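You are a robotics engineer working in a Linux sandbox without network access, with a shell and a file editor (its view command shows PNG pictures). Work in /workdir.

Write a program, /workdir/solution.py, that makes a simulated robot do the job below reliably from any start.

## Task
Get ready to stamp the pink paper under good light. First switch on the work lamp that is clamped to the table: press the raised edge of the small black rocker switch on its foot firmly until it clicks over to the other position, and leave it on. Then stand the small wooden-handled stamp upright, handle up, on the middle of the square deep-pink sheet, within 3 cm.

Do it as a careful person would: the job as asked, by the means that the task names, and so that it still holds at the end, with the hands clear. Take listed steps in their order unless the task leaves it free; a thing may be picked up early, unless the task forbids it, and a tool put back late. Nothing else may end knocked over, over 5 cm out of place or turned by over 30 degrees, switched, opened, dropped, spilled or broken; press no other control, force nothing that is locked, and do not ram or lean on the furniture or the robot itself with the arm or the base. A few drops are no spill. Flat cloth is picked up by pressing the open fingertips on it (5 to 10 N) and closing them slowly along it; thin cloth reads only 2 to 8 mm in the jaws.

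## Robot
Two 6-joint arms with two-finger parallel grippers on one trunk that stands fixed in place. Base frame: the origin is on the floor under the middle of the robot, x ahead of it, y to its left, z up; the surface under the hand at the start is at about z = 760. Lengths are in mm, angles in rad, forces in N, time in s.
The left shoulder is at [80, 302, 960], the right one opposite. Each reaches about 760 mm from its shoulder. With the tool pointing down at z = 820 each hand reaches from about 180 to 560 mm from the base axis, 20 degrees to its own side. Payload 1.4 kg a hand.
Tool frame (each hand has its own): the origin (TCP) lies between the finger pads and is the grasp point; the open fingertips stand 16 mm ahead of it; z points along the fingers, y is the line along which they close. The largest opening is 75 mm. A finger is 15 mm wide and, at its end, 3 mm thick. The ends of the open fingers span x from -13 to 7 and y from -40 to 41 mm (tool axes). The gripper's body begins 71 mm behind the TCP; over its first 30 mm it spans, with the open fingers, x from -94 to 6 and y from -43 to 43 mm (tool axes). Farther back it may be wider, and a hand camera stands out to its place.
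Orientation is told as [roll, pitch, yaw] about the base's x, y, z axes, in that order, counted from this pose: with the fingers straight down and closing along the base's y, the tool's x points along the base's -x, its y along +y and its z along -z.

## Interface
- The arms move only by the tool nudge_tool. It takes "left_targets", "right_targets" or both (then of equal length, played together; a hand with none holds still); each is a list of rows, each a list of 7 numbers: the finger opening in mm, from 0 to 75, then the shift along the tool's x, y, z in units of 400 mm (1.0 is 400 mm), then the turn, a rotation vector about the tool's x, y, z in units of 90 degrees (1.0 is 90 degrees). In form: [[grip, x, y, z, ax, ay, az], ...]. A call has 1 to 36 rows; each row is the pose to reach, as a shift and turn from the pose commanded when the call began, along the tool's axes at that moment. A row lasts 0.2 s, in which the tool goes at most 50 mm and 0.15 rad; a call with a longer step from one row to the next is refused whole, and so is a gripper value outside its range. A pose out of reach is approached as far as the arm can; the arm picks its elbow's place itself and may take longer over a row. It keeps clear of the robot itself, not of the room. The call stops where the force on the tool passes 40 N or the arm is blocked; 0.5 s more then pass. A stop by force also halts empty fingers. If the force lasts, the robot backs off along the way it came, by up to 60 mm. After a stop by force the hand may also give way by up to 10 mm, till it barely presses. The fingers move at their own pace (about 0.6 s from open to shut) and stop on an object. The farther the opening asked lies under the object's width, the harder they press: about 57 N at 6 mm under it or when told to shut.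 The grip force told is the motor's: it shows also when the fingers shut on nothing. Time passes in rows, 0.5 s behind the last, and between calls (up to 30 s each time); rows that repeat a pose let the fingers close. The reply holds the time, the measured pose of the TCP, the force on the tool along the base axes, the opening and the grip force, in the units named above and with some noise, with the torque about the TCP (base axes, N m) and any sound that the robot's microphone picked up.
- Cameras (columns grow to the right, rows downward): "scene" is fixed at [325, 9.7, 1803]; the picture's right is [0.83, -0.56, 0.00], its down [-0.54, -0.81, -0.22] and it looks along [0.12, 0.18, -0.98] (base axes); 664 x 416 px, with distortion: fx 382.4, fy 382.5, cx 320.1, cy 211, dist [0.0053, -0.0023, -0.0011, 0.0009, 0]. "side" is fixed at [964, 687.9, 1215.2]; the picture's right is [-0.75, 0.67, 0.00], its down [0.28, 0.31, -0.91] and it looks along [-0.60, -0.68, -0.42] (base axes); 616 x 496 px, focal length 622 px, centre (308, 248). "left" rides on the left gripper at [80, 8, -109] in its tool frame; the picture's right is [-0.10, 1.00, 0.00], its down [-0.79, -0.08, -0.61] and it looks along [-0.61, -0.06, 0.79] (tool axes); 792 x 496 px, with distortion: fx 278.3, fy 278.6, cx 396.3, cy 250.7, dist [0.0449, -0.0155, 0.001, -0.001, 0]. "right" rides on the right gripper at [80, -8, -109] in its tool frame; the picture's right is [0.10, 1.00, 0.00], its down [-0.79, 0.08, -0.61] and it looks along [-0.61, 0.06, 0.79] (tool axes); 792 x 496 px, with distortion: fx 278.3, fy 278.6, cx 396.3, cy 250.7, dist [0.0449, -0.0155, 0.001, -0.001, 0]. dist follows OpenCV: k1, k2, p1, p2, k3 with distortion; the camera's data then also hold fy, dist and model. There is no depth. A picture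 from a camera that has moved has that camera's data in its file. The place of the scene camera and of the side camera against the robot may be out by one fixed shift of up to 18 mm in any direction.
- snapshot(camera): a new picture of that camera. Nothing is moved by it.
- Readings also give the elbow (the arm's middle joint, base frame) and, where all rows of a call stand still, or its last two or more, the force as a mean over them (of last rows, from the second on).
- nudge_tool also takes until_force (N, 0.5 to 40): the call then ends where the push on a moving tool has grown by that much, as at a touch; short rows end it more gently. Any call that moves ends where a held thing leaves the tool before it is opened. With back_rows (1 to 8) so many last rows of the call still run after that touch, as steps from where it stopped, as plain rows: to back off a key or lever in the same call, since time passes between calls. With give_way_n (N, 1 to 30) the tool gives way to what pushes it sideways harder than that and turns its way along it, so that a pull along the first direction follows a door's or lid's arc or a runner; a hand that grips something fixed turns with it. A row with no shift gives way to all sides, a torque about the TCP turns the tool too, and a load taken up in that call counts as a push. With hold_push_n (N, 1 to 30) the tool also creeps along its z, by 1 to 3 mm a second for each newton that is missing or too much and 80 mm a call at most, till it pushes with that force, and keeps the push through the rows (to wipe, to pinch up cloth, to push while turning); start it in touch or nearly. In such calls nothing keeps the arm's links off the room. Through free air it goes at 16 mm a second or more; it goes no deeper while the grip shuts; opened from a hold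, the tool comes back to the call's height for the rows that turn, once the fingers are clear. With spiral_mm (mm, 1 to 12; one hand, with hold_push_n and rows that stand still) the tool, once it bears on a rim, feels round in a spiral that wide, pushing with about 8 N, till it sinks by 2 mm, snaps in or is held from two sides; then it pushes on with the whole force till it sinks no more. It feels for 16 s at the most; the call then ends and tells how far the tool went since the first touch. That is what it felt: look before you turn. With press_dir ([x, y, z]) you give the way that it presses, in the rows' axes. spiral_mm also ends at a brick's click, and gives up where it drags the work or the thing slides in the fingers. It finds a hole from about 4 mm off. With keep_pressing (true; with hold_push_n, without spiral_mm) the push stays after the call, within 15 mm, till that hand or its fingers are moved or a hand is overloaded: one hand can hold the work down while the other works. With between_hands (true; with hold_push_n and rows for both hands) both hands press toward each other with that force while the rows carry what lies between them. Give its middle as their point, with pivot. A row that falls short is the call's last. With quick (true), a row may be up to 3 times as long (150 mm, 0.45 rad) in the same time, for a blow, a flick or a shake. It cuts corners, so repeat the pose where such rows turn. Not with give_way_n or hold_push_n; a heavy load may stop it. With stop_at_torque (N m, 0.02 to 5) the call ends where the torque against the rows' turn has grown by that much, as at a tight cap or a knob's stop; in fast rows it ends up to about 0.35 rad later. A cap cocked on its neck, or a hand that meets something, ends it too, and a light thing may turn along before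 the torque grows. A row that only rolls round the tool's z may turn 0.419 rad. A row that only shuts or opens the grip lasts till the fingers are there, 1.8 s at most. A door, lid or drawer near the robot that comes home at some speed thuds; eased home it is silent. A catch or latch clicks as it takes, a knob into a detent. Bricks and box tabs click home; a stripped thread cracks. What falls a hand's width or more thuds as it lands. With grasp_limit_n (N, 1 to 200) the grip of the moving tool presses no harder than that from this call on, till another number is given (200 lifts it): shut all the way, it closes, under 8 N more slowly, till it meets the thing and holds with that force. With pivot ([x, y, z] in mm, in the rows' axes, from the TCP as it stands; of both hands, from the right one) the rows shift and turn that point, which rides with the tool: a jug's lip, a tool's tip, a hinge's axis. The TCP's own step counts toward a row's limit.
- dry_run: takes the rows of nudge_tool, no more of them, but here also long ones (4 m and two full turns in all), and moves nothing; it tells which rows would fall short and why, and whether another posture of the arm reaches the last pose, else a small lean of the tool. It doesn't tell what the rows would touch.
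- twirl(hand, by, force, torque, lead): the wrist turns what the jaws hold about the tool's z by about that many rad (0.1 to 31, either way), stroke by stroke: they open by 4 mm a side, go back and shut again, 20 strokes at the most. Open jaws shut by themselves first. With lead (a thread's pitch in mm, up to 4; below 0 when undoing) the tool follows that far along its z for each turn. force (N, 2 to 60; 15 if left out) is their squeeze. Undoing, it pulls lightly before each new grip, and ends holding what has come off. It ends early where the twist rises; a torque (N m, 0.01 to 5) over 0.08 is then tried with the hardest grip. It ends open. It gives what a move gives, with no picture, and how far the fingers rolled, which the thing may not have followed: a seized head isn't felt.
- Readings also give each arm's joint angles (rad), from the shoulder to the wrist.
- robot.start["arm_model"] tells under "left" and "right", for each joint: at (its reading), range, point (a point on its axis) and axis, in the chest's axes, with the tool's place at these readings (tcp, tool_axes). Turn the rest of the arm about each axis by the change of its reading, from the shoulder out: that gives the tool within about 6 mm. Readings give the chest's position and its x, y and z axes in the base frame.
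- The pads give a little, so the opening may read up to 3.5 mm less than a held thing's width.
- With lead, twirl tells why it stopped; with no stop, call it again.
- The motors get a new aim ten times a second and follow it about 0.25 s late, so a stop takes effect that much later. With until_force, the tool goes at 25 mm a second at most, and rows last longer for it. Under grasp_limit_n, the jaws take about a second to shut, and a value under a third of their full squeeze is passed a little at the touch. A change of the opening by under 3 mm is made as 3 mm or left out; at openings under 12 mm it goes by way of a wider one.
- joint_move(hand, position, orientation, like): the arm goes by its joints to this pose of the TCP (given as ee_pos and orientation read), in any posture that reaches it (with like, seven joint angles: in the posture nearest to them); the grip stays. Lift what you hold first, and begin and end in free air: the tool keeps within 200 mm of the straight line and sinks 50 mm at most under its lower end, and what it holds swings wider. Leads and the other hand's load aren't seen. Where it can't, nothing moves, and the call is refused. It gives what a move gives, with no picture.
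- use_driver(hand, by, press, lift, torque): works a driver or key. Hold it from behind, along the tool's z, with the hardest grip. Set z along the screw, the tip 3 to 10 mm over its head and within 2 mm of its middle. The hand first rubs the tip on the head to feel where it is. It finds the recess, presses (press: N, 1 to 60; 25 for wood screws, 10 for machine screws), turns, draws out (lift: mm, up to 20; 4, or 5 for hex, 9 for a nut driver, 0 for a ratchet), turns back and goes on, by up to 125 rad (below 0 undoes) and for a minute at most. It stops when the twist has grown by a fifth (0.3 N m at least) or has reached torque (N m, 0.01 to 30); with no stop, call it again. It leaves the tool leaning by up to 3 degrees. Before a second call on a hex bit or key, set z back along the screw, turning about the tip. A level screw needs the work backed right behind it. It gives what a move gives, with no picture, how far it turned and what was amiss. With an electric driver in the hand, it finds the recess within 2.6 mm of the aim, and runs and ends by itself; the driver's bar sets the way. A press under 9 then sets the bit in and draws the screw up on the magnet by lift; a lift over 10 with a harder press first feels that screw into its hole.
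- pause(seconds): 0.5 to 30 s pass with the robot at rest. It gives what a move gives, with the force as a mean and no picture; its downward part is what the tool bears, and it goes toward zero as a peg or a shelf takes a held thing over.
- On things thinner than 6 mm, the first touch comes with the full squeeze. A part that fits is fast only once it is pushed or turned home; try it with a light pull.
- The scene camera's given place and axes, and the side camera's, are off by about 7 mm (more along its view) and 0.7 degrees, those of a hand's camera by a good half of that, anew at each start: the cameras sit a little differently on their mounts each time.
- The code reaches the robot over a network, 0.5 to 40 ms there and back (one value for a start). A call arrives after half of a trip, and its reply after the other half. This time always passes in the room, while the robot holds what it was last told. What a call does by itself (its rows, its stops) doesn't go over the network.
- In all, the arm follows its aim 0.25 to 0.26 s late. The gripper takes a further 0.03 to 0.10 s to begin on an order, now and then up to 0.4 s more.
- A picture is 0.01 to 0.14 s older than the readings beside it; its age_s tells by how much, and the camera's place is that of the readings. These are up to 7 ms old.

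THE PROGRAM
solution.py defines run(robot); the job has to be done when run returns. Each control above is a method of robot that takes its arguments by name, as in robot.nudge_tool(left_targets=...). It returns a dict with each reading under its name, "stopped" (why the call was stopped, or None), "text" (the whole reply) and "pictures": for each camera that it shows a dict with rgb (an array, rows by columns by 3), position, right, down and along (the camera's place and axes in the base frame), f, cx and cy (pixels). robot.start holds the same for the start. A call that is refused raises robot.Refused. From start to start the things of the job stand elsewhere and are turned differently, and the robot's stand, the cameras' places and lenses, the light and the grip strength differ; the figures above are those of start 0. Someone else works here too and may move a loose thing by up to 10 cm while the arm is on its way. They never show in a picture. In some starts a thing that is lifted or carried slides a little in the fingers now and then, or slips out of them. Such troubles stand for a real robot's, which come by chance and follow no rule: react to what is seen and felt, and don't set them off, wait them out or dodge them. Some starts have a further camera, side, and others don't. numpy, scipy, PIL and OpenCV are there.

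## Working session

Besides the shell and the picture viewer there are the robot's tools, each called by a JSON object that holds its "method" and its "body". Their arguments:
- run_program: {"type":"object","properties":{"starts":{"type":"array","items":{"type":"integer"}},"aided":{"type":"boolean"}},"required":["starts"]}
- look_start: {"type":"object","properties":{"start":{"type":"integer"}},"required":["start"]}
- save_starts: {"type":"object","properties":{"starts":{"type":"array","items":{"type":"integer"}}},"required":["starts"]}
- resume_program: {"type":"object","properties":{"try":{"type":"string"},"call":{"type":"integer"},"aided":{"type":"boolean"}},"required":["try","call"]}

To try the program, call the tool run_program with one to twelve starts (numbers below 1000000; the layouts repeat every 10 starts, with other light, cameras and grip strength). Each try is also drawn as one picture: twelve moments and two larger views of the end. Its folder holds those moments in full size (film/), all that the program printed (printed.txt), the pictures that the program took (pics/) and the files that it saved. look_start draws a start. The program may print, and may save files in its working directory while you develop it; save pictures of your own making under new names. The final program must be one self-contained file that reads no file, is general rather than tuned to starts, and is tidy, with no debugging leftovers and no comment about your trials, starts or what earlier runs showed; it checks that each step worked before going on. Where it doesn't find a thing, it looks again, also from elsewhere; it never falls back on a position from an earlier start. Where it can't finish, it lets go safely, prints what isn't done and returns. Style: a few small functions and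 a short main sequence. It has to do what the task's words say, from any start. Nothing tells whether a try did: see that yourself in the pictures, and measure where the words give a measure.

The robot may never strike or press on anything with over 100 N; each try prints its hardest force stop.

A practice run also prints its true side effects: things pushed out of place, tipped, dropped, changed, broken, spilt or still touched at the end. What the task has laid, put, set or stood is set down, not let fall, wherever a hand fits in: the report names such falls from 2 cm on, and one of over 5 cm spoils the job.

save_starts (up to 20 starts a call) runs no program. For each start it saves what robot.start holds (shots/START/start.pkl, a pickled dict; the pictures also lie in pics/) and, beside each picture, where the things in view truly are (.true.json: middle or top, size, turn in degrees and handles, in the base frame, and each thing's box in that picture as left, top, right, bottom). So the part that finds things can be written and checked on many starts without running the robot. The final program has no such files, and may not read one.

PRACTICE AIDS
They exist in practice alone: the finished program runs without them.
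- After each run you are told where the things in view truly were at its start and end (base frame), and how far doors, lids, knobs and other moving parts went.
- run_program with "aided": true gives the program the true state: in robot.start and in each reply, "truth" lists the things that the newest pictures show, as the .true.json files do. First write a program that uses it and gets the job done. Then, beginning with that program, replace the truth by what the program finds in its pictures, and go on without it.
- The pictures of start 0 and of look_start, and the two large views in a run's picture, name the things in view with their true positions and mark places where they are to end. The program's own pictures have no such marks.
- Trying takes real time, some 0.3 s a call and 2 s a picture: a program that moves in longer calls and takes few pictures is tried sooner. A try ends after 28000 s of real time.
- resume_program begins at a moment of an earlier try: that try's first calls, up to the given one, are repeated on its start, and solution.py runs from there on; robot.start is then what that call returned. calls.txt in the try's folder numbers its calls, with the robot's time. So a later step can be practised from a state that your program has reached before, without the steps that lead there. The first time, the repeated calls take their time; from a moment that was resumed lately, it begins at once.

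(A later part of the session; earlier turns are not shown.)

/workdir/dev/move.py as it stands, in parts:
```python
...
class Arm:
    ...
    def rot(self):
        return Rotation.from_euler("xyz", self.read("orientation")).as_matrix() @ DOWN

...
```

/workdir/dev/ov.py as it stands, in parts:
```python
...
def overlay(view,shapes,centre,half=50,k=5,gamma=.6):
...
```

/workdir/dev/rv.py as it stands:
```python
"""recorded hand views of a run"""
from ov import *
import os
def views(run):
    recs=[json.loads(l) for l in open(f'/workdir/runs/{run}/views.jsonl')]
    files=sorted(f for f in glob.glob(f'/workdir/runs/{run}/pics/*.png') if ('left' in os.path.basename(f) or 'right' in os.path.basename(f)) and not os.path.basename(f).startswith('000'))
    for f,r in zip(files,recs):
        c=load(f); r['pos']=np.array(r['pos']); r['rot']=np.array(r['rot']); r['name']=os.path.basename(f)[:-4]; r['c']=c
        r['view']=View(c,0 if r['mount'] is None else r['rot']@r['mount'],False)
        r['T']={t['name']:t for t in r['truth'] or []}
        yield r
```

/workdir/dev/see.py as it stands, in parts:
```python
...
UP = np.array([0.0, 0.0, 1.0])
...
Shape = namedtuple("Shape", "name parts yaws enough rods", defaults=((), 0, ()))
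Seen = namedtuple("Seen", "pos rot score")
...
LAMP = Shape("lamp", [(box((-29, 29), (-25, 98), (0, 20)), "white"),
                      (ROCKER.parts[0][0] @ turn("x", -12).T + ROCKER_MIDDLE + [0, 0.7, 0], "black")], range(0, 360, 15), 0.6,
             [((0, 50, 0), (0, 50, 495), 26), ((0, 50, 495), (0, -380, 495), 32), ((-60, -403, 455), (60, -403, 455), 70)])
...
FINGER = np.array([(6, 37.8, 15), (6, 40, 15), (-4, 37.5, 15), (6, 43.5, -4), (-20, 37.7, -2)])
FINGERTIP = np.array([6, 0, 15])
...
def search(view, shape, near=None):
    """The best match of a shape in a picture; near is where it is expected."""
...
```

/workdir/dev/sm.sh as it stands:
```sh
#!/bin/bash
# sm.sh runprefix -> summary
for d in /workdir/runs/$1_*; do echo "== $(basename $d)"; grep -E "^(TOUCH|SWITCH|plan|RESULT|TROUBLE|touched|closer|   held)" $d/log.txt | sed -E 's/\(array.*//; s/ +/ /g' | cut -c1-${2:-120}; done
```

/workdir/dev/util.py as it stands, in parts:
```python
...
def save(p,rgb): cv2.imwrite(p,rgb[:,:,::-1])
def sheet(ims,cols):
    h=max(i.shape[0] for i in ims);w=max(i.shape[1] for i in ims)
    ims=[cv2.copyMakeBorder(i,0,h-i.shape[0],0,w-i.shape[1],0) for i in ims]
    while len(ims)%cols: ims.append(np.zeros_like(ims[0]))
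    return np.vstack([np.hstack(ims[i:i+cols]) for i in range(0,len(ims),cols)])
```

{"method": "run_program", "body": {"starts": [10,11,13,14,19,22], "aided": true}}

```text
start 10: the program ran to its end; ended at 72 s after 49 calls; force stops 0; side effects: none; picture: runs/014_start10/film.png
truly, at the start (base frame, mm): lamp switch middle [635.0, 361.0, 785.0], turned to -12.0 degrees (shut -12.0, open 12.0); star stamp middle [389.0, 64.0, 791.0], turned 9.0 degrees; pink sheet middle [770.0, 210.0, 760.0], its own corners [[690.0, 277.0, 760.0], [703.0, 130.0, 760.0], [850.0, 143.0, 760.0], [837.0, 290.0, 760.0]], 100% lying open; middle table drawer middle [470.0, -400.0, 660.0], slid to 0.0 (shut 0.0, open 320.0); green paper offcut middle [585.0, -125.0, 761.0], its own corners [[565.0, -96.0, 761.0], [595.0, -159.0, 762.0], [605.0, -154.0, 762.0], [576.0, -91.0, 761.0]], 100% lying open; folded white sheet middle [664.0, -412.0, 762.0], its own corners [[717.0, -299.0, 760.0], [757.0, -502.0, 760.0], [756.0, -504.0, 761.0], [713.0, -298.0, 761.0]], 52% lying open; pink paper offcut middle [635.0, -115.0, 761.0], its own corners [[641.0, -87.0, 761.0], [613.0, -134.0, 761.0], [630.0, -144.0, 761.0], [657.0, -96.0, 761.0]], 100% lying open; purple paper offcut middle [695.0, -138.0, 761.0], its own corners [[671.0, -139.0, 761.0], [713.0, -154.0, 762.0], [719.0, -137.0, 762.0], [677.0, -122.0, 761.0]], 100% lying open; lamp arm middle [635.0, 222.0, 1253.0], turned to 0.0 degrees (shut 0.0, open 60.0); pink woven strip middle [625.0, 15.0, 760.0], its own corners [[604.0, 95.0, 760.0], [621.0, -67.0, 760.0], [646.0, -64.0, 760.0], [629.0, 97.0, 760.0]], 100% lying open; artificial rose posy middle [806.0, -210.0, 781.0], turned -90.0 degrees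; orange woven strip middle [655.0, 18.0, 761.0], its own corners [[634.0, 100.0, 761.0], [651.0, -65.0, 761.0], [676.0, -63.0, 761.0], [659.0, 102.0, 761.0]], 100% lying open; woven paper mat middle [670.0, 20.0, 761.0], its own corners [[578.0, 86.0, 760.0], [593.0, -63.0, 760.0], [762.0, -46.0, 760.0], [747.0, 104.0, 760.0]], 100% lying open; red mechanical pencil middle [704.0, -587.0, 764.0], turned 114.0 degrees
truly, at the end (base frame, mm): lamp switch middle [635.0, 359.0, 785.0], turned to 12.0 degrees (shut -12.0, open 12.0); star stamp middle [752.0, 216.0, 791.0], turned 38.0 degrees; pink sheet middle [771.0, 208.0, 760.0], its own corners [[692.0, 278.0, 760.0], [701.0, 130.0, 760.0], [849.0, 139.0, 760.0], [840.0, 286.0, 760.0]], 100% lying open; middle table drawer middle [470.0, -400.0, 660.0], slid to 0.0 (shut 0.0, open 320.0); folded white sheet middle [664.0, -412.0, 762.0], its own corners [[717.0, -299.0, 760.0], [757.0, -502.0, 760.0], [756.0, -504.0, 761.0], [713.0, -298.0, 761.0]], 52% lying open; green paper offcut middle [585.0, -125.0, 761.0], its own corners [[565.0, -96.0, 761.0], [595.0, -159.0, 762.0], [605.0, -154.0, 762.0], [576.0, -91.0, 761.0]], 100% lying open; left table drawer middle [470.0, 90.0, 660.0], slid to -0.0 (shut 0.0, open 320.0)
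truly, parts that move: lamp switch turns from -12 (shut) to 12 (open) degrees: -12 at the start, -12 to 12 on the way, 12 at the end; middle table drawer slides from 0 (shut) to 320 (open) mm: 0 at the start, 0 to 0 on the way, 0 at the end; lamp arm turns from 0 (shut) to 60 (open) degrees: 0 at the start, 0 to 0 on the way, 0 at the end; left table drawer slides from 0 (shut) to 320 (open) mm: -0 at the start, -0 to -0 on the way, -0 at the end; lamp head turns from 0 (shut) to 45 (open) degrees: 0 at the start, 0 to 0 on the way, 0 at the end; blue ink pad lid turns from 0 (shut) to 125 (open) degrees: -0 at the start, -0 to -0 on the way, -0 at the end

start 11: the program ran to its end; ended at 82 s after 54 calls; force stops 0; side effects: none; picture: runs/014_start11/film.png
truly, at the start (base frame, mm): lamp switch middle [485.0, 210.0, 785.0], turned to -12.0 degrees (shut -12.0, open 12.0); star stamp middle [394.0, -110.0, 791.0], turned -32.0 degrees; pink sheet middle [620.0, 60.0, 760.0], its own corners [[540.0, 127.0, 760.0], [553.0, -20.0, 760.0], [700.0, -7.0, 760.0], [687.0, 140.0, 760.0]], 100% lying open; lamp head middle [484.0, -193.0, 1208.0], turned to 0.0 degrees (shut 0.0, open 45.0); lamp arm middle [485.0, 72.0, 1253.0], turned to 0.0 degrees (shut 0.0, open 60.0); pink woven strip middle [475.0, -135.0, 760.0], its own corners [[454.0, -56.0, 760.0], [471.0, -217.0, 760.0], [496.0, -214.0, 760.0], [479.0, -53.0, 760.0]], 100% lying open; orange woven strip middle [505.0, -132.0, 761.0], its own corners [[484.0, -50.0, 761.0], [501.0, -216.0, 761.0], [526.0, -213.0, 761.0], [509.0, -48.0, 761.0]], 100% lying open; woven paper mat middle [520.0, -130.0, 761.0], its own corners [[428.0, -64.0, 760.0], [443.0, -214.0, 760.0],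 [612.0, -196.0, 760.0], [597.0, -47.0, 760.0]], 100% lying open; green paper offcut middle [435.0, -275.0, 761.0], its own corners [[415.0, -246.0, 761.0], [445.0, -309.0, 762.0], [455.0, -304.0, 762.0], [426.0, -241.0, 761.0]], 100% lying open; purple woven strip middle [535.0, -129.0, 761.0], its own corners [[514.0, -49.0, 760.0], [531.0, -210.0, 760.0], [556.0, -208.0, 760.0], [539.0, -47.0, 760.0]], 100% lying open; pink paper offcut middle [485.0, -265.0, 761.0], its own corners [[491.0, -237.0, 761.0], [463.0, -284.0, 761.0], [480.0, -294.0, 761.0], [507.0, -246.0, 761.0]], 100% lying open; white woven strip middle [565.0, -125.0, 761.0], its own corners [[544.0, -44.0, 761.0], [561.0, -209.0, 761.0], [586.0, -207.0, 760.0], [568.0, -42.0, 760.0]], 100% lying open; purple paper offcut middle [545.0, -288.0, 761.0], its own corners [[521.0, -289.0, 761.0], [563.0, -304.0, 762.0], [569.0, -288.0, 762.0], [527.0, -272.0, 761.0]], 100% lying open
truly, at the end (base frame, mm): lamp switch middle [485.0, 209.0, 785.0], turned to 12.0 degrees (shut -12.0, open 12.0); star stamp middle [608.0, 56.0, 791.0], turned -6.0 degrees; pink sheet middle [621.0, 58.0, 760.0], its own corners [[541.0, 126.0, 760.0], [554.0, -22.0, 760.0], [701.0, -9.0, 760.0], [689.0, 138.0, 760.0]], 100% lying open; green paper offcut middle [435.0, -275.0, 761.0], its own corners [[415.0, -246.0, 761.0], [445.0, -309.0, 762.0], [455.0, -304.0, 762.0], [426.0, -241.0, 761.0]], 100% lying open; pink paper offcut middle [485.0, -265.0, 761.0], its own corners [[491.0, -237.0, 761.0], [463.0, -284.0, 761.0], [480.0, -294.0, 761.0], [507.0, -246.0, 761.0]], 100% lying open; folded white sheet middle [514.0, -562.0, 762.0], its own corners [[567.0, -449.0, 760.0], [607.0, -653.0, 760.0], [606.0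, -654.0, 761.0], [563.0, -448.0, 761.0]], 52% lying open; purple paper offcut middle [545.0, -288.0, 761.0], its own corners [[521.0, -289.0, 761.0], [563.0, -304.0, 762.0], [569.0, -288.0, 762.0], [527.0, -272.0, 761.0]], 100% lying open; pink woven strip middle [475.0, -135.0, 760.0], its own corners [[454.0, -56.0, 760.0], [471.0, -217.0, 760.0], [496.0, -214.0, 760.0], [479.0, -53.0, 760.0]], 100% lying open; artificial rose posy middle [656.0, -360.0, 781.0], turned -90.0 degrees; orange woven strip middle [505.0, -132.0, 761.0], its own corners [[484.0, -50.0, 761.0], [501.0, -216.0, 761.0], [526.0, -213.0, 761.0], [509.0, -48.0, 761.0]], 100% lying open; woven paper mat middle [520.0, -130.0, 761.0], its own corners [[428.0, -64.0, 760.0], [443.0, -214.0, 760.0], [612.0, -196.0, 760.0], [597.0, -47.0, 760.0]], 100% lying open; purple woven strip middle [535.0, -129.0, 761.0], its own corners [[514.0, -49.0, 760.0], [531.0, -210.0, 760.0], [556.0, -208.0, 760.0], [539.0, -47.0, 760.0]], 100% lying open; lamp head middle [484.0, -193.0, 1208.0], turned to 0.0 degrees (shut 0.0, open 45.0); white woven strip middle [565.0, -125.0, 761.0], its own corners [[544.0, -44.0, 761.0], [561.0, -209.0, 761.0], [586.0, -207.0, 760.0], [568.0, -42.0, 760.0]], 100% lying open
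truly, parts that move: lamp switch turns from -12 (shut) to 12 (open) degrees: -12 at the start, -12 to 12 on the way, 12 at the end; lamp head turns from 0 (shut) to 45 (open) degrees: 0 at the start, 0 to 0 on the way, 0 at the end; lamp arm turns from 0 (shut) to 60 (open) degrees: 0 at the start, 0 to 0 on the way, 0 at the end; blue ink pad lid turns from 0 (shut) to 125 (open) degrees: -0 at the start, -0 to -0 on the way, -0 at the end

start 13: the program ran to its end; ended at 77 s after 53 calls; force stops 0; side effects: none; picture: runs/014_start13/film.png
truly, at the start (base frame, mm): lamp switch middle [585.0, 110.0, 785.0], turned to -12.0 degrees (shut -12.0, open 12.0); star stamp middle [567.0, -122.0, 791.0], turned 61.0 degrees; pink sheet middle [720.0, -40.0, 760.0], its own corners [[640.0, 27.0, 760.0], [653.0, -120.0, 760.0], [800.0, -107.0, 760.0], [787.0, 40.0, 760.0]], 100% lying open; left table drawer middle [420.0, -160.0, 660.0], slid to -0.0 (shut 0.0, open 320.0); lamp arm middle [585.0, -28.0, 1253.0], turned to 0.0 degrees (shut 0.0, open 60.0); lamp head middle [584.0, -293.0, 1208.0], turned to 0.0 degrees (shut 0.0, open 45.0); pink woven strip middle [575.0, -235.0, 760.0], its own corners [[554.0, -156.0, 760.0], [571.0, -317.0, 760.0], [596.0, -314.0, 760.0], [579.0, -153.0, 760.0]], 100% lying open
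truly, at the end (base frame, mm): lamp switch middle [585.0, 109.0, 785.0], turned to 12.0 degrees (shut -12.0, open 12.0); star stamp middle [715.0, -48.0, 791.0], turned 64.0 degrees; pink sheet middle [723.0, -41.0, 760.0], its own corners [[643.0, 26.0, 760.0], [655.0, -121.0, 760.0], [802.0, -109.0, 760.0], [790.0, 38.0, 760.0]], 100% lying open; green paper offcut middle [535.0, -375.0, 761.0], its own corners [[515.0, -346.0, 761.0], [545.0, -409.0, 762.0], [555.0, -404.0, 762.0], [526.0, -341.0, 761.0]], 100% lying open; pink paper offcut middle [585.0, -365.0, 761.0], its own corners [[591.0, -337.0, 761.0], [563.0, -384.0, 761.0], [580.0, -394.0, 761.0], [607.0, -346.0, 761.0]], 100% lying open; pink woven strip middle [575.0, -235.0, 760.0], its own corners [[554.0, -156.0, 760.0], [571.0, -317.0, 760.0], [596.0, -314.0, 760.0], [579.0, -153.0, 760.0]], 100% lying open; left table drawer middle [420.0, -160.0, 660.0], slid to -0.0 (shut 0.0, open 320.0); middle table drawer middle [420.0, -650.0, 660.0], slid to 0.0 (shut 0.0, open 320.0); orange woven strip middle [605.0, -232.0, 761.0], its own corners [[584.0, -150.0, 761.0], [601.0, -316.0, 761.0], [626.0, -313.0, 761.0], [609.0, -148.0, 761.0]], 100% lying open; purple paper offcut middle [645.0, -388.0, 761.0], its own corners [[621.0, -389.0, 761.0], [663.0, -404.0, 762.0], [669.0, -388.0, 762.0], [627.0, -372.0, 761.0]], 100% lying open; woven paper mat middle [620.0, -230.0, 761.0], its own corners [[528.0, -164.0, 760.0], [543.0, -314.0, 760.0], [712.0, -296.0, 760.0], [697.0, -147.0, 760.0]], 100% lying open; purple woven strip middle [635.0, -229.0, 761.0], its own corners [[614.0, -149.0, 760.0], [631.0, -310.0, 760.0], [656.0, -308.0, 760.0], [639.0, -147.0, 760.0]], 100% lying open; lamp head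 middle [584.0, -293.0, 1208.0], turned to 0.0 degrees (shut 0.0, open 45.0); white woven strip middle [665.0, -225.0, 761.0], its own corners [[644.0, -144.0, 761.0], [661.0, -309.0, 761.0], [686.0, -307.0, 760.0], [668.0, -142.0, 760.0]], 100% lying open; folded white sheet middle [614.0, -662.0, 762.0], its own corners [[667.0, -549.0, 760.0], [707.0, -753.0, 760.0], [706.0, -754.0, 761.0], [663.0, -548.0, 761.0]], 52% lying open
truly, parts that move: lamp switch turns from -12 (shut) to 12 (open) degrees: -12 at the start, -12 to 12 on the way, 12 at the end; left table drawer slides from 0 (shut) to 320 (open) mm: -0 at the start, -0 to -0 on the way, -0 at the end; lamp arm turns from 0 (shut) to 60 (open) degrees: 0 at the start, 0 to 0 on the way, 0 at the end; lamp head turns from 0 (shut) to 45 (open) degrees: 0 at the start, 0 to 0 on the way, 0 at the end; middle table drawer slides from 0 (shut) to 320 (open) mm: 0 at the start, 0 to 0 on the way, 0 at the end; blue ink pad lid turns from 0 (shut) to 125 (open) degrees: -0 at the start, -0 to -0 on the way, -0 at the end

start 14: the program ran to its end; ended at 208 s after 143 calls; force stops 0; side effects: none; picture: runs/014_start14/film.png
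truly, at the start (base frame, mm): lamp switch middle [585.0, 10.0, 785.0], turned to -12.0 degrees (shut -12.0, open 12.0); star stamp middle [333.0, -191.0, 791.0], turned 153.0 degrees; pink sheet middle [720.0, -140.0, 760.0], its own corners [[640.0, -73.0, 760.0], [653.0, -220.0, 760.0], [800.0, -207.0, 760.0], [787.0, -60.0, 760.0]], 100% lying open; lamp arm middle [585.0, -128.0, 1253.0], turned to 0.0 degrees (shut 0.0, open 60.0); left table drawer middle [420.0, -260.0, 660.0], slid to -0.0 (shut 0.0, open 320.0); pink woven strip middle [575.0, -335.0, 760.0], its own corners [[554.0, -256.0, 760.0], [571.0, -417.0, 760.0], [596.0, -414.0, 760.0], [579.0, -253.0, 760.0]], 100% lying open; lamp head middle [584.0, -393.0, 1208.0], turned to 0.0 degrees (shut 0.0, open 45.0); orange woven strip middle [605.0, -332.0, 761.0], its own corners [[584.0, -250.0, 761.0], [601.0, -416.0, 761.0], [626.0, -413.0, 761.0], [609.0, -248.0, 761.0]], 100% lying open
truly, at the end (base frame, mm): lamp switch middle [585.0, 10.0, 785.0], turned to -11.8 degrees (shut -12.0, open 12.0); star stamp middle [333.0, -191.0, 791.0], turned 153.0 degrees; pink sheet middle [720.0, -140.0, 760.0], its own corners [[640.0, -73.0, 760.0], [653.0, -220.0, 760.0], [800.0, -207.0, 760.0], [787.0, -60.0, 760.0]], 100% lying open; green paper offcut middle [535.0, -475.0, 761.0], its own corners [[515.0, -446.0, 761.0], [544.0, -509.0, 762.0], [555.0, -504.0, 762.0], [526.0, -441.0, 761.0]], 100% lying open; left table drawer middle [420.0, -260.0, 660.0], slid to -0.0 (shut 0.0, open 320.0); pink woven strip middle [575.0, -335.0, 760.0], its own corners [[554.0, -256.0, 760.0], [571.0, -417.0, 760.0], [596.0, -414.0, 760.0], [579.0, -253.0, 760.0]], 100% lying open; pink paper offcut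 middle [585.0, -465.0, 761.0], its own corners [[591.0, -437.0, 761.0], [563.0, -484.0, 761.0], [580.0, -494.0, 761.0], [607.0, -446.0, 761.0]], 100% lying open; orange woven strip middle [605.0, -332.0, 761.0], its own corners [[584.0, -250.0, 761.0], [601.0, -416.0, 761.0], [626.0, -413.0, 761.0], [609.0, -248.0, 761.0]], 100% lying open; woven paper mat middle [620.0, -330.0, 761.0], its own corners [[528.0, -264.0, 760.0], [543.0, -414.0, 760.0], [712.0, -396.0, 760.0], [697.0, -247.0, 760.0]], 100% lying open; purple woven strip middle [635.0, -329.0, 761.0], its own corners [[614.0, -249.0, 760.0], [631.0, -410.0, 760.0], [656.0, -408.0, 760.0], [639.0, -247.0, 760.0]], 100% lying open; purple paper offcut middle [645.0, -488.0, 761.0], its own corners [[621.0, -489.0, 761.0], [663.0, -504.0, 762.0], [669.0, -488.0, 762.0], [627.0, -472.0, 761.0]], 100% lying open; white woven strip middle [665.0, -325.0, 761.0], its own corners [[644.0, -244.0, 761.0], [661.0, -409.0, 761.0], [686.0, -407.0, 760.0], [668.0, -242.0, 760.0]], 100% lying open; lamp head middle [584.0, -393.0, 1208.0], turned to 0.0 degrees (shut 0.0, open 45.0); middle table drawer middle [420.0, -750.0, 660.0], slid to 0.0 (shut 0.0, open 320.0)
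truly, parts that move: lamp switch turns from -12 (shut) to 12 (open) degrees: -12 at the start, -12 to -11.5 on the way, -11.8 at the end; lamp arm turns from 0 (shut) to 60 (open) degrees: 0 at the start, 0 to 0 on the way, 0 at the end; left table drawer slides from 0 (shut) to 320 (open) mm: -0 at the start, -0 to -0 on the way, -0 at the end; lamp head turns from 0 (shut) to 45 (open) degrees: 0 at the start, 0 to 0 on the way, 0 at the end; middle table drawer slides from 0 (shut) to 320 (open) mm: 0 at the start, 0 to 0 on the way, 0 at the end
switch_on: the switch has not gone over
switch_on: the switch has not gone over
switch_on: the switch has not gone over
switch_on: the switch has not gone over
Not done: the lamp is not switched on, and the stamp is not moved.

start 19: the program ran to its end; ended at 89 s after 55 calls; force stops 0; side effects: none; picture: runs/014_start19/film.png
truly, at the start (base frame, mm): lamp switch middle [485.0, 260.0, 785.0], turned to -12.0 degrees (shut -12.0, open 12.0); star stamp middle [251.0, -82.0, 791.0], turned -32.0 degrees; pink sheet middle [620.0, 110.0, 760.0], its own corners [[540.0, 177.0, 760.0], [553.0, 30.0, 760.0], [700.0, 43.0, 760.0], [687.0, 190.0, 760.0]], 100% lying open; lamp head middle [484.0, -143.0, 1208.0], turned to 0.0 degrees (shut 0.0, open 45.0); pink woven strip middle [475.0, -85.0, 760.0], its own corners [[454.0, -6.0, 760.0], [471.0, -167.0, 760.0], [496.0, -164.0, 760.0], [479.0, -3.0, 760.0]], 100% lying open; orange woven strip middle [505.0, -82.0, 761.0], its own corners [[484.0, 0.0, 761.0], [501.0, -166.0, 761.0], [526.0, -163.0, 761.0], [509.0, 2.0, 761.0]], 100% lying open; lamp arm middle [485.0, 122.0, 1253.0], turned to 0.0 degrees (shut 0.0, open 60.0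); green paper offcut middle [435.0, -225.0, 761.0], its own corners [[415.0, -196.0, 761.0], [445.0, -259.0, 762.0], [455.0, -254.0, 762.0], [426.0, -191.0, 761.0]], 100% lying open; woven paper mat middle [520.0, -80.0, 761.0], its own corners [[428.0, -14.0, 760.0], [443.0, -164.0, 760.0], [612.0, -146.0, 760.0], [597.0, 3.0, 760.0]], 100% lying open; purple woven strip middle [535.0, -79.0, 761.0], its own corners [[514.0, 1.0, 760.0], [531.0, -160.0, 760.0], [556.0, -158.0, 760.0], [539.0, 3.0, 760.0]], 100% lying open; pink paper offcut middle [485.0, -215.0, 761.0], its own corners [[491.0, -187.0, 761.0], [463.0, -234.0, 761.0], [480.0, -244.0, 761.0], [507.0, -196.0, 761.0]], 100% lying open; white woven strip middle [565.0, -75.0, 761.0], its own corners [[544.0, 6.0, 761.0], [561.0, -159.0, 761.0], [586.0, -157.0, 760.0], [568.0, 8.0, 760.0]], 100% lying open; purple paper offcut middle [545.0, -238.0, 761.0], its own corners [[521.0, -239.0, 761.0], [563.0, -254.0, 762.0], [569.0, -238.0, 762.0], [527.0, -222.0, 761.0]], 100% lying open
truly, at the end (base frame, mm): lamp switch middle [485.0, 259.0, 785.0], turned to 12.0 degrees (shut -12.0, open 12.0); star stamp middle [609.0, 109.0, 791.0], turned 56.0 degrees; pink sheet middle [621.0, 109.0, 760.0], its own corners [[538.0, 172.0, 760.0], [558.0, 26.0, 760.0], [704.0, 46.0, 760.0], [684.0, 192.0, 760.0]], 100% lying open; green paper offcut middle [435.0, -225.0, 761.0], its own corners [[415.0, -196.0, 761.0], [445.0, -259.0, 762.0], [455.0, -254.0, 762.0], [426.0, -191.0, 761.0]], 100% lying open; folded white sheet middle [514.0, -512.0, 762.0], its own corners [[567.0, -399.0, 760.0], [607.0, -603.0, 760.0], [606.0, -604.0, 761.0], [563.0, -398.0, 761.0]], 52% lying open; pink paper offcut middle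 [485.0, -215.0, 761.0], its own corners [[491.0, -187.0, 761.0], [463.0, -234.0, 761.0], [480.0, -244.0, 761.0], [507.0, -196.0, 761.0]], 100% lying open; purple paper offcut middle [545.0, -238.0, 761.0], its own corners [[521.0, -239.0, 761.0], [563.0, -254.0, 762.0], [569.0, -238.0, 762.0], [527.0, -222.0, 761.0]], 100% lying open; artificial rose posy middle [656.0, -310.0, 781.0], turned -90.0 degrees; pink woven strip middle [475.0, -85.0, 760.0], its own corners [[454.0, -6.0, 760.0], [471.0, -167.0, 760.0], [496.0, -164.0, 760.0], [479.0, -3.0, 760.0]], 100% lying open; red mechanical pencil middle [553.0, -687.0, 764.0], turned 114.0 degrees; orange woven strip middle [505.0, -82.0, 761.0], its own corners [[484.0, 0.0, 761.0], [501.0, -166.0, 761.0], [526.0, -163.0, 761.0], [509.0, 2.0, 761.0]], 100% lying open; woven paper mat middle [520.0, -80.0, 761.0], its own corners [[428.0, -14.0, 760.0], [443.0, -164.0, 760.0], [612.0, -146.0, 760.0], [597.0, 3.0, 760.0]], 100% lying open; purple woven strip middle [535.0, -79.0, 761.0], its own corners [[514.0, 1.0, 760.0], [531.0, -160.0, 760.0], [556.0, -158.0, 760.0], [539.0, 3.0, 760.0]], 100% lying open; pencil button middle [619.0, -660.0, 766.0], slid to -0.0 (shut 0.0, open 2.0); lamp head middle [484.0, -143.0, 1208.0], turned to 0.0 degrees (shut 0.0, open 45.0)
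truly, parts that move: lamp switch turns from -12 (shut) to 12 (open) degrees: -12 at the start, -12 to 12 on the way, 12 at the end; lamp head turns from 0 (shut) to 45 (open) degrees: 0 at the start, 0 to 0 on the way, 0 at the end; lamp arm turns from 0 (shut) to 60 (open) degrees: 0 at the start, 0 to 0 on the way, 0 at the end; pencil button slides from 0 (shut) to 2 (open) mm: -0 at the start, -0 to -0 on the way, -0 at the end; blue ink pad lid turns from 0 (shut) to 125 (open) degrees: -0 at the start, -0 to -0 on the way, -0 at the end

start 22: the program ran to its end; ended at 79 s after 53 calls; force stops 0; side effects: none; picture: runs/014_start22/film.png
truly, at the start (base frame, mm): lamp switch middle [485.0, 211.0, 785.0], turned to -12.0 degrees (shut -12.0, open 12.0); star stamp middle [297.0, 53.0, 791.0], turned 100.0 degrees; pink sheet middle [620.0, 60.0, 760.0], its own corners [[540.0, 127.0, 760.0], [553.0, -20.0, 760.0], [700.0, -7.0, 760.0], [687.0, 140.0, 760.0]], 100% lying open; green paper offcut middle [435.0, -275.0, 761.0], its own corners [[415.0, -246.0, 761.0], [445.0, -309.0, 762.0], [455.0, -304.0, 762.0], [426.0, -241.0, 761.0]], 100% lying open; pink paper offcut middle [485.0, -265.0, 761.0], its own corners [[491.0, -237.0, 761.0], [463.0, -284.0, 761.0], [480.0, -294.0, 761.0], [507.0, -246.0, 761.0]], 100% lying open; purple paper offcut middle [545.0, -288.0, 761.0], its own corners [[521.0, -289.0, 761.0], [563.0, -304.0, 762.0], [569.0, -287.0, 762.0], [527.0, -272.0, 761.0]], 100% lying open; pink woven strip middle [475.0, -135.0, 760.0], its own corners [[454.0, -55.0, 760.0], [471.0, -217.0, 760.0], [496.0, -214.0, 760.0], [479.0, -53.0, 760.0]], 100% lying open; orange woven strip middle [505.0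, -132.0, 761.0], its own corners [[484.0, -50.0, 761.0], [501.0, -215.0, 761.0], [526.0, -213.0, 761.0], [509.0, -48.0, 761.0]], 100% lying open; woven paper mat middle [520.0, -130.0, 761.0], its own corners [[428.0, -64.0, 760.0], [443.0, -213.0, 760.0], [612.0, -196.0, 760.0], [597.0, -46.0, 760.0]], 100% lying open; purple woven strip middle [535.0, -128.0, 761.0], its own corners [[514.0, -49.0, 760.0], [531.0, -210.0, 760.0], [556.0, -208.0, 760.0], [539.0, -47.0, 760.0]], 100% lying open; white woven strip middle [565.0, -125.0, 761.0], its own corners [[544.0, -44.0, 761.0], [561.0, -209.0, 761.0], [586.0, -206.0, 760.0], [568.0, -41.0, 760.0]], 100% lying open; artificial rose posy middle [656.0, -360.0, 781.0], turned -90.0 degrees; folded white sheet middle [514.0, -562.0, 762.0], its own corners [[567.0, -449.0, 760.0], [607.0, -652.0, 760.0], [606.0, -654.0, 761.0], [563.0, -448.0, 761.0]], 52% lying open; lamp arm middle [485.0, 72.0, 1253.0], turned to 0.0 degrees (shut 0.0, open 60.0); lamp head middle [484.0, -193.0, 1208.0], turned to 0.0 degrees (shut 0.0, open 45.0); eraser middle [725.0, -480.0, 766.0], turned -110.0 degrees
truly, at the end (base frame, mm): lamp switch middle [485.0, 209.0, 785.0], turned to 12.0 degrees (shut -12.0, open 12.0); star stamp middle [623.0, 60.0, 791.0], turned 131.0 degrees; pink sheet middle [626.0, 61.0, 760.0], its own corners [[542.0, 124.0, 760.0], [563.0, -23.0, 760.0], [709.0, -2.0, 760.0], [688.0, 145.0, 760.0]], 100% lying open; green paper offcut middle [435.0, -275.0, 761.0], its own corners [[415.0, -246.0, 761.0], [445.0, -309.0, 762.0], [455.0, -304.0, 762.0], [426.0, -241.0, 761.0]], 100% lying open; pink paper offcut middle [485.0, -265.0, 761.0], its own corners [[491.0, -237.0, 761.0], [463.0, -284.0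, 761.0], [480.0, -294.0, 761.0], [507.0, -246.0, 761.0]], 100% lying open; folded white sheet middle [514.0, -562.0, 762.0], its own corners [[567.0, -449.0, 760.0], [607.0, -652.0, 760.0], [606.0, -654.0, 761.0], [563.0, -448.0, 761.0]], 52% lying open; purple paper offcut middle [545.0, -288.0, 761.0], its own corners [[521.0, -289.0, 761.0], [563.0, -304.0, 762.0], [569.0, -287.0, 762.0], [527.0, -272.0, 761.0]], 100% lying open; pink woven strip middle [475.0, -135.0, 760.0], its own corners [[454.0, -55.0, 760.0], [471.0, -217.0, 760.0], [496.0, -214.0, 760.0], [479.0, -53.0, 760.0]], 100% lying open; artificial rose posy middle [656.0, -360.0, 781.0], turned -90.0 degrees; orange woven strip middle [505.0, -132.0, 761.0], its own corners [[484.0, -50.0, 761.0], [501.0, -215.0, 761.0], [526.0, -213.0, 761.0], [509.0, -48.0, 761.0]], 100% lying open; woven paper mat middle [520.0, -130.0, 761.0], its own corners [[428.0, -64.0, 760.0], [443.0, -213.0, 760.0], [612.0, -196.0, 760.0], [597.0, -46.0, 760.0]], 100% lying open; purple woven strip middle [535.0, -128.0, 761.0], its own corners [[514.0, -49.0, 760.0], [531.0, -210.0, 760.0], [556.0, -208.0, 760.0], [539.0, -47.0, 760.0]], 100% lying open; lamp head middle [484.0, -193.0, 1208.0], turned to 0.0 degrees (shut 0.0, open 45.0); white woven strip middle [565.0, -125.0, 761.0], its own corners [[544.0, -44.0, 761.0], [561.0, -209.0, 761.0], [586.0, -206.0, 760.0], [568.0, -41.0, 760.0]], 100% lying open
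truly, parts that move: lamp switch turns from -12 (shut) to 12 (open) degrees: -12 at the start, -12 to 12 on the way, 12 at the end; lamp arm turns from 0 (shut) to 60 (open) degrees: 0 at the start, 0 to 0 on the way, 0 at the end; lamp head turns from 0 (shut) to 45 (open) degrees: 0 at the start, 0 to 0 on the way, 0 at the end; blue ink pad lid turns from 0 (shut) to 125 (open) degrees: -0 at the start, -0 to -0 on the way, -0 at the end
```

```bash
cd /workdir/dev; ./sm.sh 014
```

```text
== 014_start10
plan press left 0.0 30.0 15.0 64.83 
TOUCH [ 1. -0.3 -0.4] tip [-5. -6.3 30.2] miss [-3.5 1.7 0. ] 0.5 [12.0]
SWITCH click angle 7.58 0.72 [12.0]
plan carry left 1 0 25.5 57.0 -35.55 -7.15
 held [ 1.2 -0.3 1.3] [ 1.8 -1.9 33.8] 0.9 [([677.0, 220.0, 828.0], 0)]
closer [-0.4 -0.4 -1. ] 0.79
touched 1.0
RESULT [-18.1 7.7 0.1] [-16.7 7.5 -0.8] 0.7 0.74 true [-19. 8. 31.]
== 014_start11
plan press left 0.0 10.0 20.0 65.0 
TOUCH [ 1.4 -0.2 -0.6] tip [-3.6 -8.9 33. ] miss [ 1.8 -0.1 0. ] 0.74 [-11.1]
SWITCH click angle 8.15 0.84 [12.0]
plan carry left 1 0 56.6 42.0 -48.88 -22.31
 held [ 1.4 0.7 -0.7] [ 3.8 4.6 83.3] 0.86 [([552.0, 91.0, 834.0], 1)]
closer [ 0.2 -0.6 0.4] 0.79
touched -1.8
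RESULT [-11.4 -3.4 0.5] [-3.1 -7.8 -8.2] 0.82 0.8 true [-13. -2. 31.]
== 014_start13
plan press left -15.0 35.0 15.0 65.0 
TOUCH [-3.3 0.4 -6. ] tip [-13.6 -7.5 29.4] miss [-13.9 1.6 0. ] 0.45 [12.0]
SWITCH click angle 11.43 0.76 [12.0]
plan carry right 1 0 20.24 57.0 19.31 21.35
 held [-4. 1.4 3.6] [-5.3 1.1 59.2] 0.88 [([652.0, -79.0, 834.0], 1)]
closer [ 0.4 1.6 -1.5] 0.88
touched 2.0
RESULT [-4.4 -5. -0.2] [ 16.7 2.9 -11.2] 0.74 0.85 true [-8. -7. 31.]
== 014_start14
plan press right 0.0 35.0 20.0 65.0 
TOUCH [2. 1.3 2.6] tip [-4.9 -7.5 35.2] miss [7.8 4.8 0. ] 0.53 [-11.5]
TOUCH [-4.5 -2.3 -3.9] tip [-24.7 -17.3 30.9] miss [-22.9 -10.1 0. ] 0.49 [-11.7]
TOUCH [-0. 1.3 2. ] tip [-7.3 -4.8 35. ] miss [4.7 7.3 0. ] 0.53 [-11.8]
SWITCH angle -10.48 0.79 [-11.8]
TROUBLE the switch has not gone over
plan press right 0.0 35.0 20.0 65.0 
TOUCH [2.2 1. 2.7] tip [-4.9 -7.8 35.7] miss [9.3 5.2 0. ] 0.53 [-11.5]
TOUCH [-5.5 -3.3 -5.2] tip [-26.3 -20.7 29.8] miss [-27.3 -15. 0. ] 0.47 [-11.8]
TOUCH [0.9 1. 2.2] tip [-5.4 -6.3 35.2] miss [7.3 6.2 0. ] 0.53 [-11.7]
SWITCH angle -10.72 0.79 [-11.9]
TROUBLE the switch has not gone over
plan press right 0.0 35.0 20.0 65.0 
TOUCH [2.3 0.9 2.5] tip [-5.4 -8.4 35.5] miss [8.2 4.2 0. ] 0.53 [-11.6]
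TOUCH [-5.8 -2.4 -6.3] tip [-28.8 -17.6 29.5] miss [-30.6 -11.9 0. ] 0.46 [-11.8]
TOUCH [1. 0.8 2. ] tip [-7.2 -4.9 35.4] miss [5.8 7.6 0. ] 0.53 [-11.7]
SWITCH angle -10.45 0.79 [-11.7]
TROUBLE the switch has not gone over
plan press right 0.0 35.0 20.0 65.0 
TOUCH [2.4 1.2 2.3] tip [-4.4 -6.8 34.5] miss [6.6 4.7 0. ] 0.53 [-11.6]
TOUCH [-5.7 -3.1 -6. ] tip [-26.3 -17. 29.2] miss [-29.1 -11.9 0. ] 0.46 [-11.8]
TOUCH [1. 0.6 2.3] tip [-4.4 -5.1 34.9] miss [7.5 6.9 0. ] 0.53 [-11.7]
SWITCH angle -10.27 0.79 [-11.8]
TROUBLE the switch has not gone over
== 014_start19
plan press left -10.0 0.0 15.0 64.56 
TOUCH [ 1. -0.2 -0.5] tip [-3.8 -7.3 32.3] miss [0.9 1.2 0. ] 0.73 [-11.1]
SWITCH click angle 2.56 0.79 [12.0]
plan carry left 1 0 49.2 39.0 -103.12 -18.6
 held [-2.1 -0.7 2.9] [-1.8 6.3 51.6] 0.87 [([543.0, 128.0, 835.0], 5)]
closer [ 1.6 -2.4 3. ] 0.8
touched -5.1
RESULT [-6.5 -3.7 0.4] [-1.6 -6. -5.1] 0.75 0.8 true [-12. 0. 31.]
== 014_start22
plan press left 0.0 10.0 20.0 65.0 
TOUCH [ 3.5 -1. -1.2] tip [-0.4 -9.6 32.5] miss [ 4.5 -1.1 0. ] 0.75 [-11.0]
SWITCH click angle 6.67 0.84 [12.0]
plan carry left 1 0 55.2 39.0 -55.25 -23.2
 held [-0.1 -1. 1.4] [-3.9 1.7 42.6] 0.86 [([555.0, 89.0, 827.0], 1)]
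closer [-0.9 -4.3 -0.8] 0.81
touched 0.3
RESULT [-2.8 -1.3 0. ] [-2.3 -1.6 -0.4] 0.65 0.84 true [-3. -1. 31.]
```

```bash
cd /workdir/runs; sed -n '/plan press/,/SWITCH/p' 014_start14/log.txt | head -62 | cut -c1-125; cd ../dev; cat > t9.py <<'EOF'
from rv import *
import sys
CL=Shape('c',[(FINGER-[0,37.5,0],'black'),((FINGER-[0,37.5,0])*[1,-1,1],'black')])
ims=[]
run=sys.argv[1]; idx=list(map(int,sys.argv[2:]))
for i,r in enumerate(views(run)):
    if i not in idx: continue
    v=r['view']; sw=np.array(r['T']['lamp switch']['centre'],float)
    l=search(v,LAMP,Seen(sw-25*UP,np.eye(3),1)); pos,rot=r['pos'],r['rot']
    print(r['name'],pos,l.pos,Rotation.from_matrix(l.rot).as_euler('xyz',degrees=True),l.score, 'tip',l.rot.T@(pos+rot@FINGERTIP-l.pos), 'cam',l.rot.T@(v.place-l.pos))
    ims.append(overlay(v,[(LAMP,l,(0,255,0)),(CL,Seen(pos,rot,0),(255,0,0))],l.pos+[0,0,25],half=45))
save('/tmp/a.png',sheet(ims,3))
EOF
python3 t9.py 014_start14 3 4 5 6 10 11
```

```text
plan press right 0.0 35.0 20.0 65.0 (array([20.5]), array([48.2]))
  to [ 359.1 -160.5  950. ]
   r  [ 357.5 -160.9  951.5] [  2. -62.  24.] F [-0.1 -0.9  2.2] w 75.0  t=11.5
fingers right [-1.  -2.8  1.8] 0.58
  to [586.7 -51.8 877.4]
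   r  [585.8 -51.6 878. ] [ 19. -36.   3.] F [-5.5 -2.8  0.5] w 0.0  t=14.4
see lamp [583.7   9.1 751.6] [3.5 1.5 0.8] 0.76
   miss [ -6.8  -5.8 -15.1]
  to [578.  -25.4 839.9]
   r  [580.1 -26.1 844. ] [ 20. -35.   1.] F [ 0.2 -0.4  1.9] w 0.0  t=16.3
see lamp [586.   10.3 751.2] [3.5 1.1 1.5] 0.68
   miss [ 0.1  1.7 -4.6]
  to [579.6  -6.4 821.4]
   r  [574.8  -9.4 814.5] [ 19. -34.   2.] F [-5.  -3.3  0.4] w 0.0  t=18.4
see lamp [590.8   9.3 750.4] [ 1.6 -0.1  0. ] 0.55
   miss [8.3 3.7 6.5]
  to [583.1  -5.7 812. ]
   r  [584.5  -4.7 815.2] [ 20. -35.   2.] F [-4.7 -2.6  0.6] w 0.0  t=20.0
  to [583.1  -5.7 809. ]
   r  [584.7  -4.5 809.2] [ 20. -35.   2.] F [-5.4 -3.6  1.2] w 0.0  t=21.2
  to [583.1  -5.7 806. ]
   r  [585.5  -4.3 809. ] [ 20. -36.   2.] F [ 1.3 -0.4  1.4] w 0.0  t=22.3
   r 1 [585.1  -4.4 799.6] [ 21. -37.   1.] F [4.1 1.2 3.2] w 0.0  t=24.9
TOUCH [2.  1.3 2.6] tip [-4.9 -7.5 35.2] miss [7.8 4.8 0. ] 0.53 [-11.5]
  to [585.1  -4.4 821.8]
   r  [580.9  -6.4 801.2] [ 20. -36.   2.] F [ 0.6  0.8 -1.4] w 0.0  t=26.1
  to [580.9  -6.4 821.8]
   r  [575.2  -9.  815.5] [ 20. -34.   2.] F [ 7.5  2.6 -2.1] w 0.0  t=27.2
  to [575.2 -10.4 811.8]
   r  [577.1 -10.  815.9] [ 20. -35.   2.] F [ 6.   1.9 -1.2] w 0.0  t=28.4
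  to [575.2 -10.4 808.8]
   r  [574.9 -10.9 809.4] [ 20. -35.   1.] F [4.3 2.6 0. ] w 0.0  t=29.5
  to [575.2 -10.4 805.8]
   r  [575.1 -10.6 809.4] [ 20. -35.   2.] F [-2.4 -1.2 -1. ] w 0.0  t=30.7
   r 1 [570.7 -12.7 792.9] [ 21. -36.   1.] F [5.1 2.3 1.4] w 0.0  t=33.2
TOUCH [-4.5 -2.3 -3.9] tip [-24.7 -17.3  30.9] miss [-22.9 -10.1   0. ] 0.49 [-11.7]
  to [570.7 -12.7 822. ]
   r  [562.2 -17.4 795.9] [ 20. -34.   2.] F [ 1.3  0.1 -3.7] w 0.0  t=34.4
  to [562.2 -17.4 822. ]
   r  [565.6 -16.  830.4] [ 20. -35.   2.] F [ 0.4  0.4 -2.5] w 0.0  t=35.6
  to [583.3  -2.6 812. ]
   r  [588.6  -1.  832.3] [ 21. -37.   1.] F [-5.4 -3.5  0.6] w 0.0  t=36.7
  to [583.3  -2.6 809. ]
   r  [582.7  -3.9 805.4] [ 20. -34.   2.] F [-2.  -1.   1.1] w 0.0  t=37.9
  to [583.3  -2.6 806. ]
   r  [581.8  -2.2 803.4] [ 20. -35.   2.] F [-3.2 -1.9  0. ] w 0.0  t=39.0
   r 1 [583.3  -1.3 799. ] [ 21. -36.   2.] F [4.2 1.5 1.8] w 0.0  t=41.5
TOUCH [-0.   1.3  2. ] tip [-7.3 -4.8 35. ] miss [4.7 7.3 0. ] 0.53 [-11.8]
   r 4 [584.8   0.  797. ] [ 23. -39.   0.] F [3.5 1.  4.4] w 0.0  t=44.2
   r 6 [584.5  -0.4 794.7] [ 26. -43.  -2.] F [3.7 2.7 6.6] w 0.0  t=46.7
   r 8 [588.5   1.4 798.1] [ 31. -49.  -6.] F [ 0.9 -0.3 -0.5] w 0.0 stopped in row 10 (right hand): the arm was blocked (han
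  to [588.5   1.4 827. ]
   r  [579.2  -3.1 806.5] [ 29. -46.  -4.] F [ 0.1 -0.1 -3. ] w 0.0  t=50.9 stops so far=1
  to [579.2  -3.1 827. ]
   r  [581.3  -2.2 831.4] [ 29. -47.  -4.] F [-0.2  0.7 -1.9] w 0.0  t=52.0 stops so far=1
  to [583.6 -23.6 839. ]
   r  [585.5 -22.2 853.1] [ 20. -36.   1.] F [-5.9 -2.1  1.1] w 0.0  t=53.6 stops so far=1
SWITCH  angle -10.48 0.79 [-11.8]
plan press right 0.0 35.0 20.0 65.0 (array([20.5]), array([48.2]))
  to [586.7 -51.8 877.4]
   r  [583.8 -56.2 883.4] [ 19. -35.   2.] F [-5.6 -2.9 -0.6] w 0.0  t=63.2 stops so far=1
see lamp [582.3  11.9 751.8] [3.6 1.4 1.2] 0.77
013_right [574.8  -9.4 814.5] [590.8    9.29 750.43] [ 1.62 -0.11  0.04] 0.5502082489448034 tip [-13.19 -12.19  49.38] cam [-133.85  -67.03  103.26]
019_right [585.1  -4.4 799.6] [593.98   9.25 749.78] [ 1.04 -0.68 -0.39] 0.5297056893649087 tip [-4.95 -7.61 35.21] cam [-127.19  -65.12   82.61]
028_right [570.7 -12.7 792.9] [604.78  64.7  742.9 ] [ 0.43  4.18 -2.13] 0.4990297448657036 tip [-30.55 -72.82  33.56] cam [-154.11 -134.29   71.11]
036_right [583.3  -1.3 799. ] [594.43   9.25 749.25] [ 0.72 -0.69 -0.73] 0.5282813815766181 tip [-7.33 -4.83 35.03] cam [-128.56  -62.94   83.66]
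055_right [575.5  -9.1 813.4] [588.6    9.09 751.73] [3.14 1.56 1.39] 0.547348197796968 tip [-11.94 -10.24  46.93] cam [-135.19  -61.3    98.32]
061_right [585.6  -4.8 799.8] [594.55   9.19 749.23] [ 0.99 -0.71 -0.19] 0.5262179414713801 tip [-5.09 -7.99 35.94] cam [-127.25  -64.68   83.44]
```

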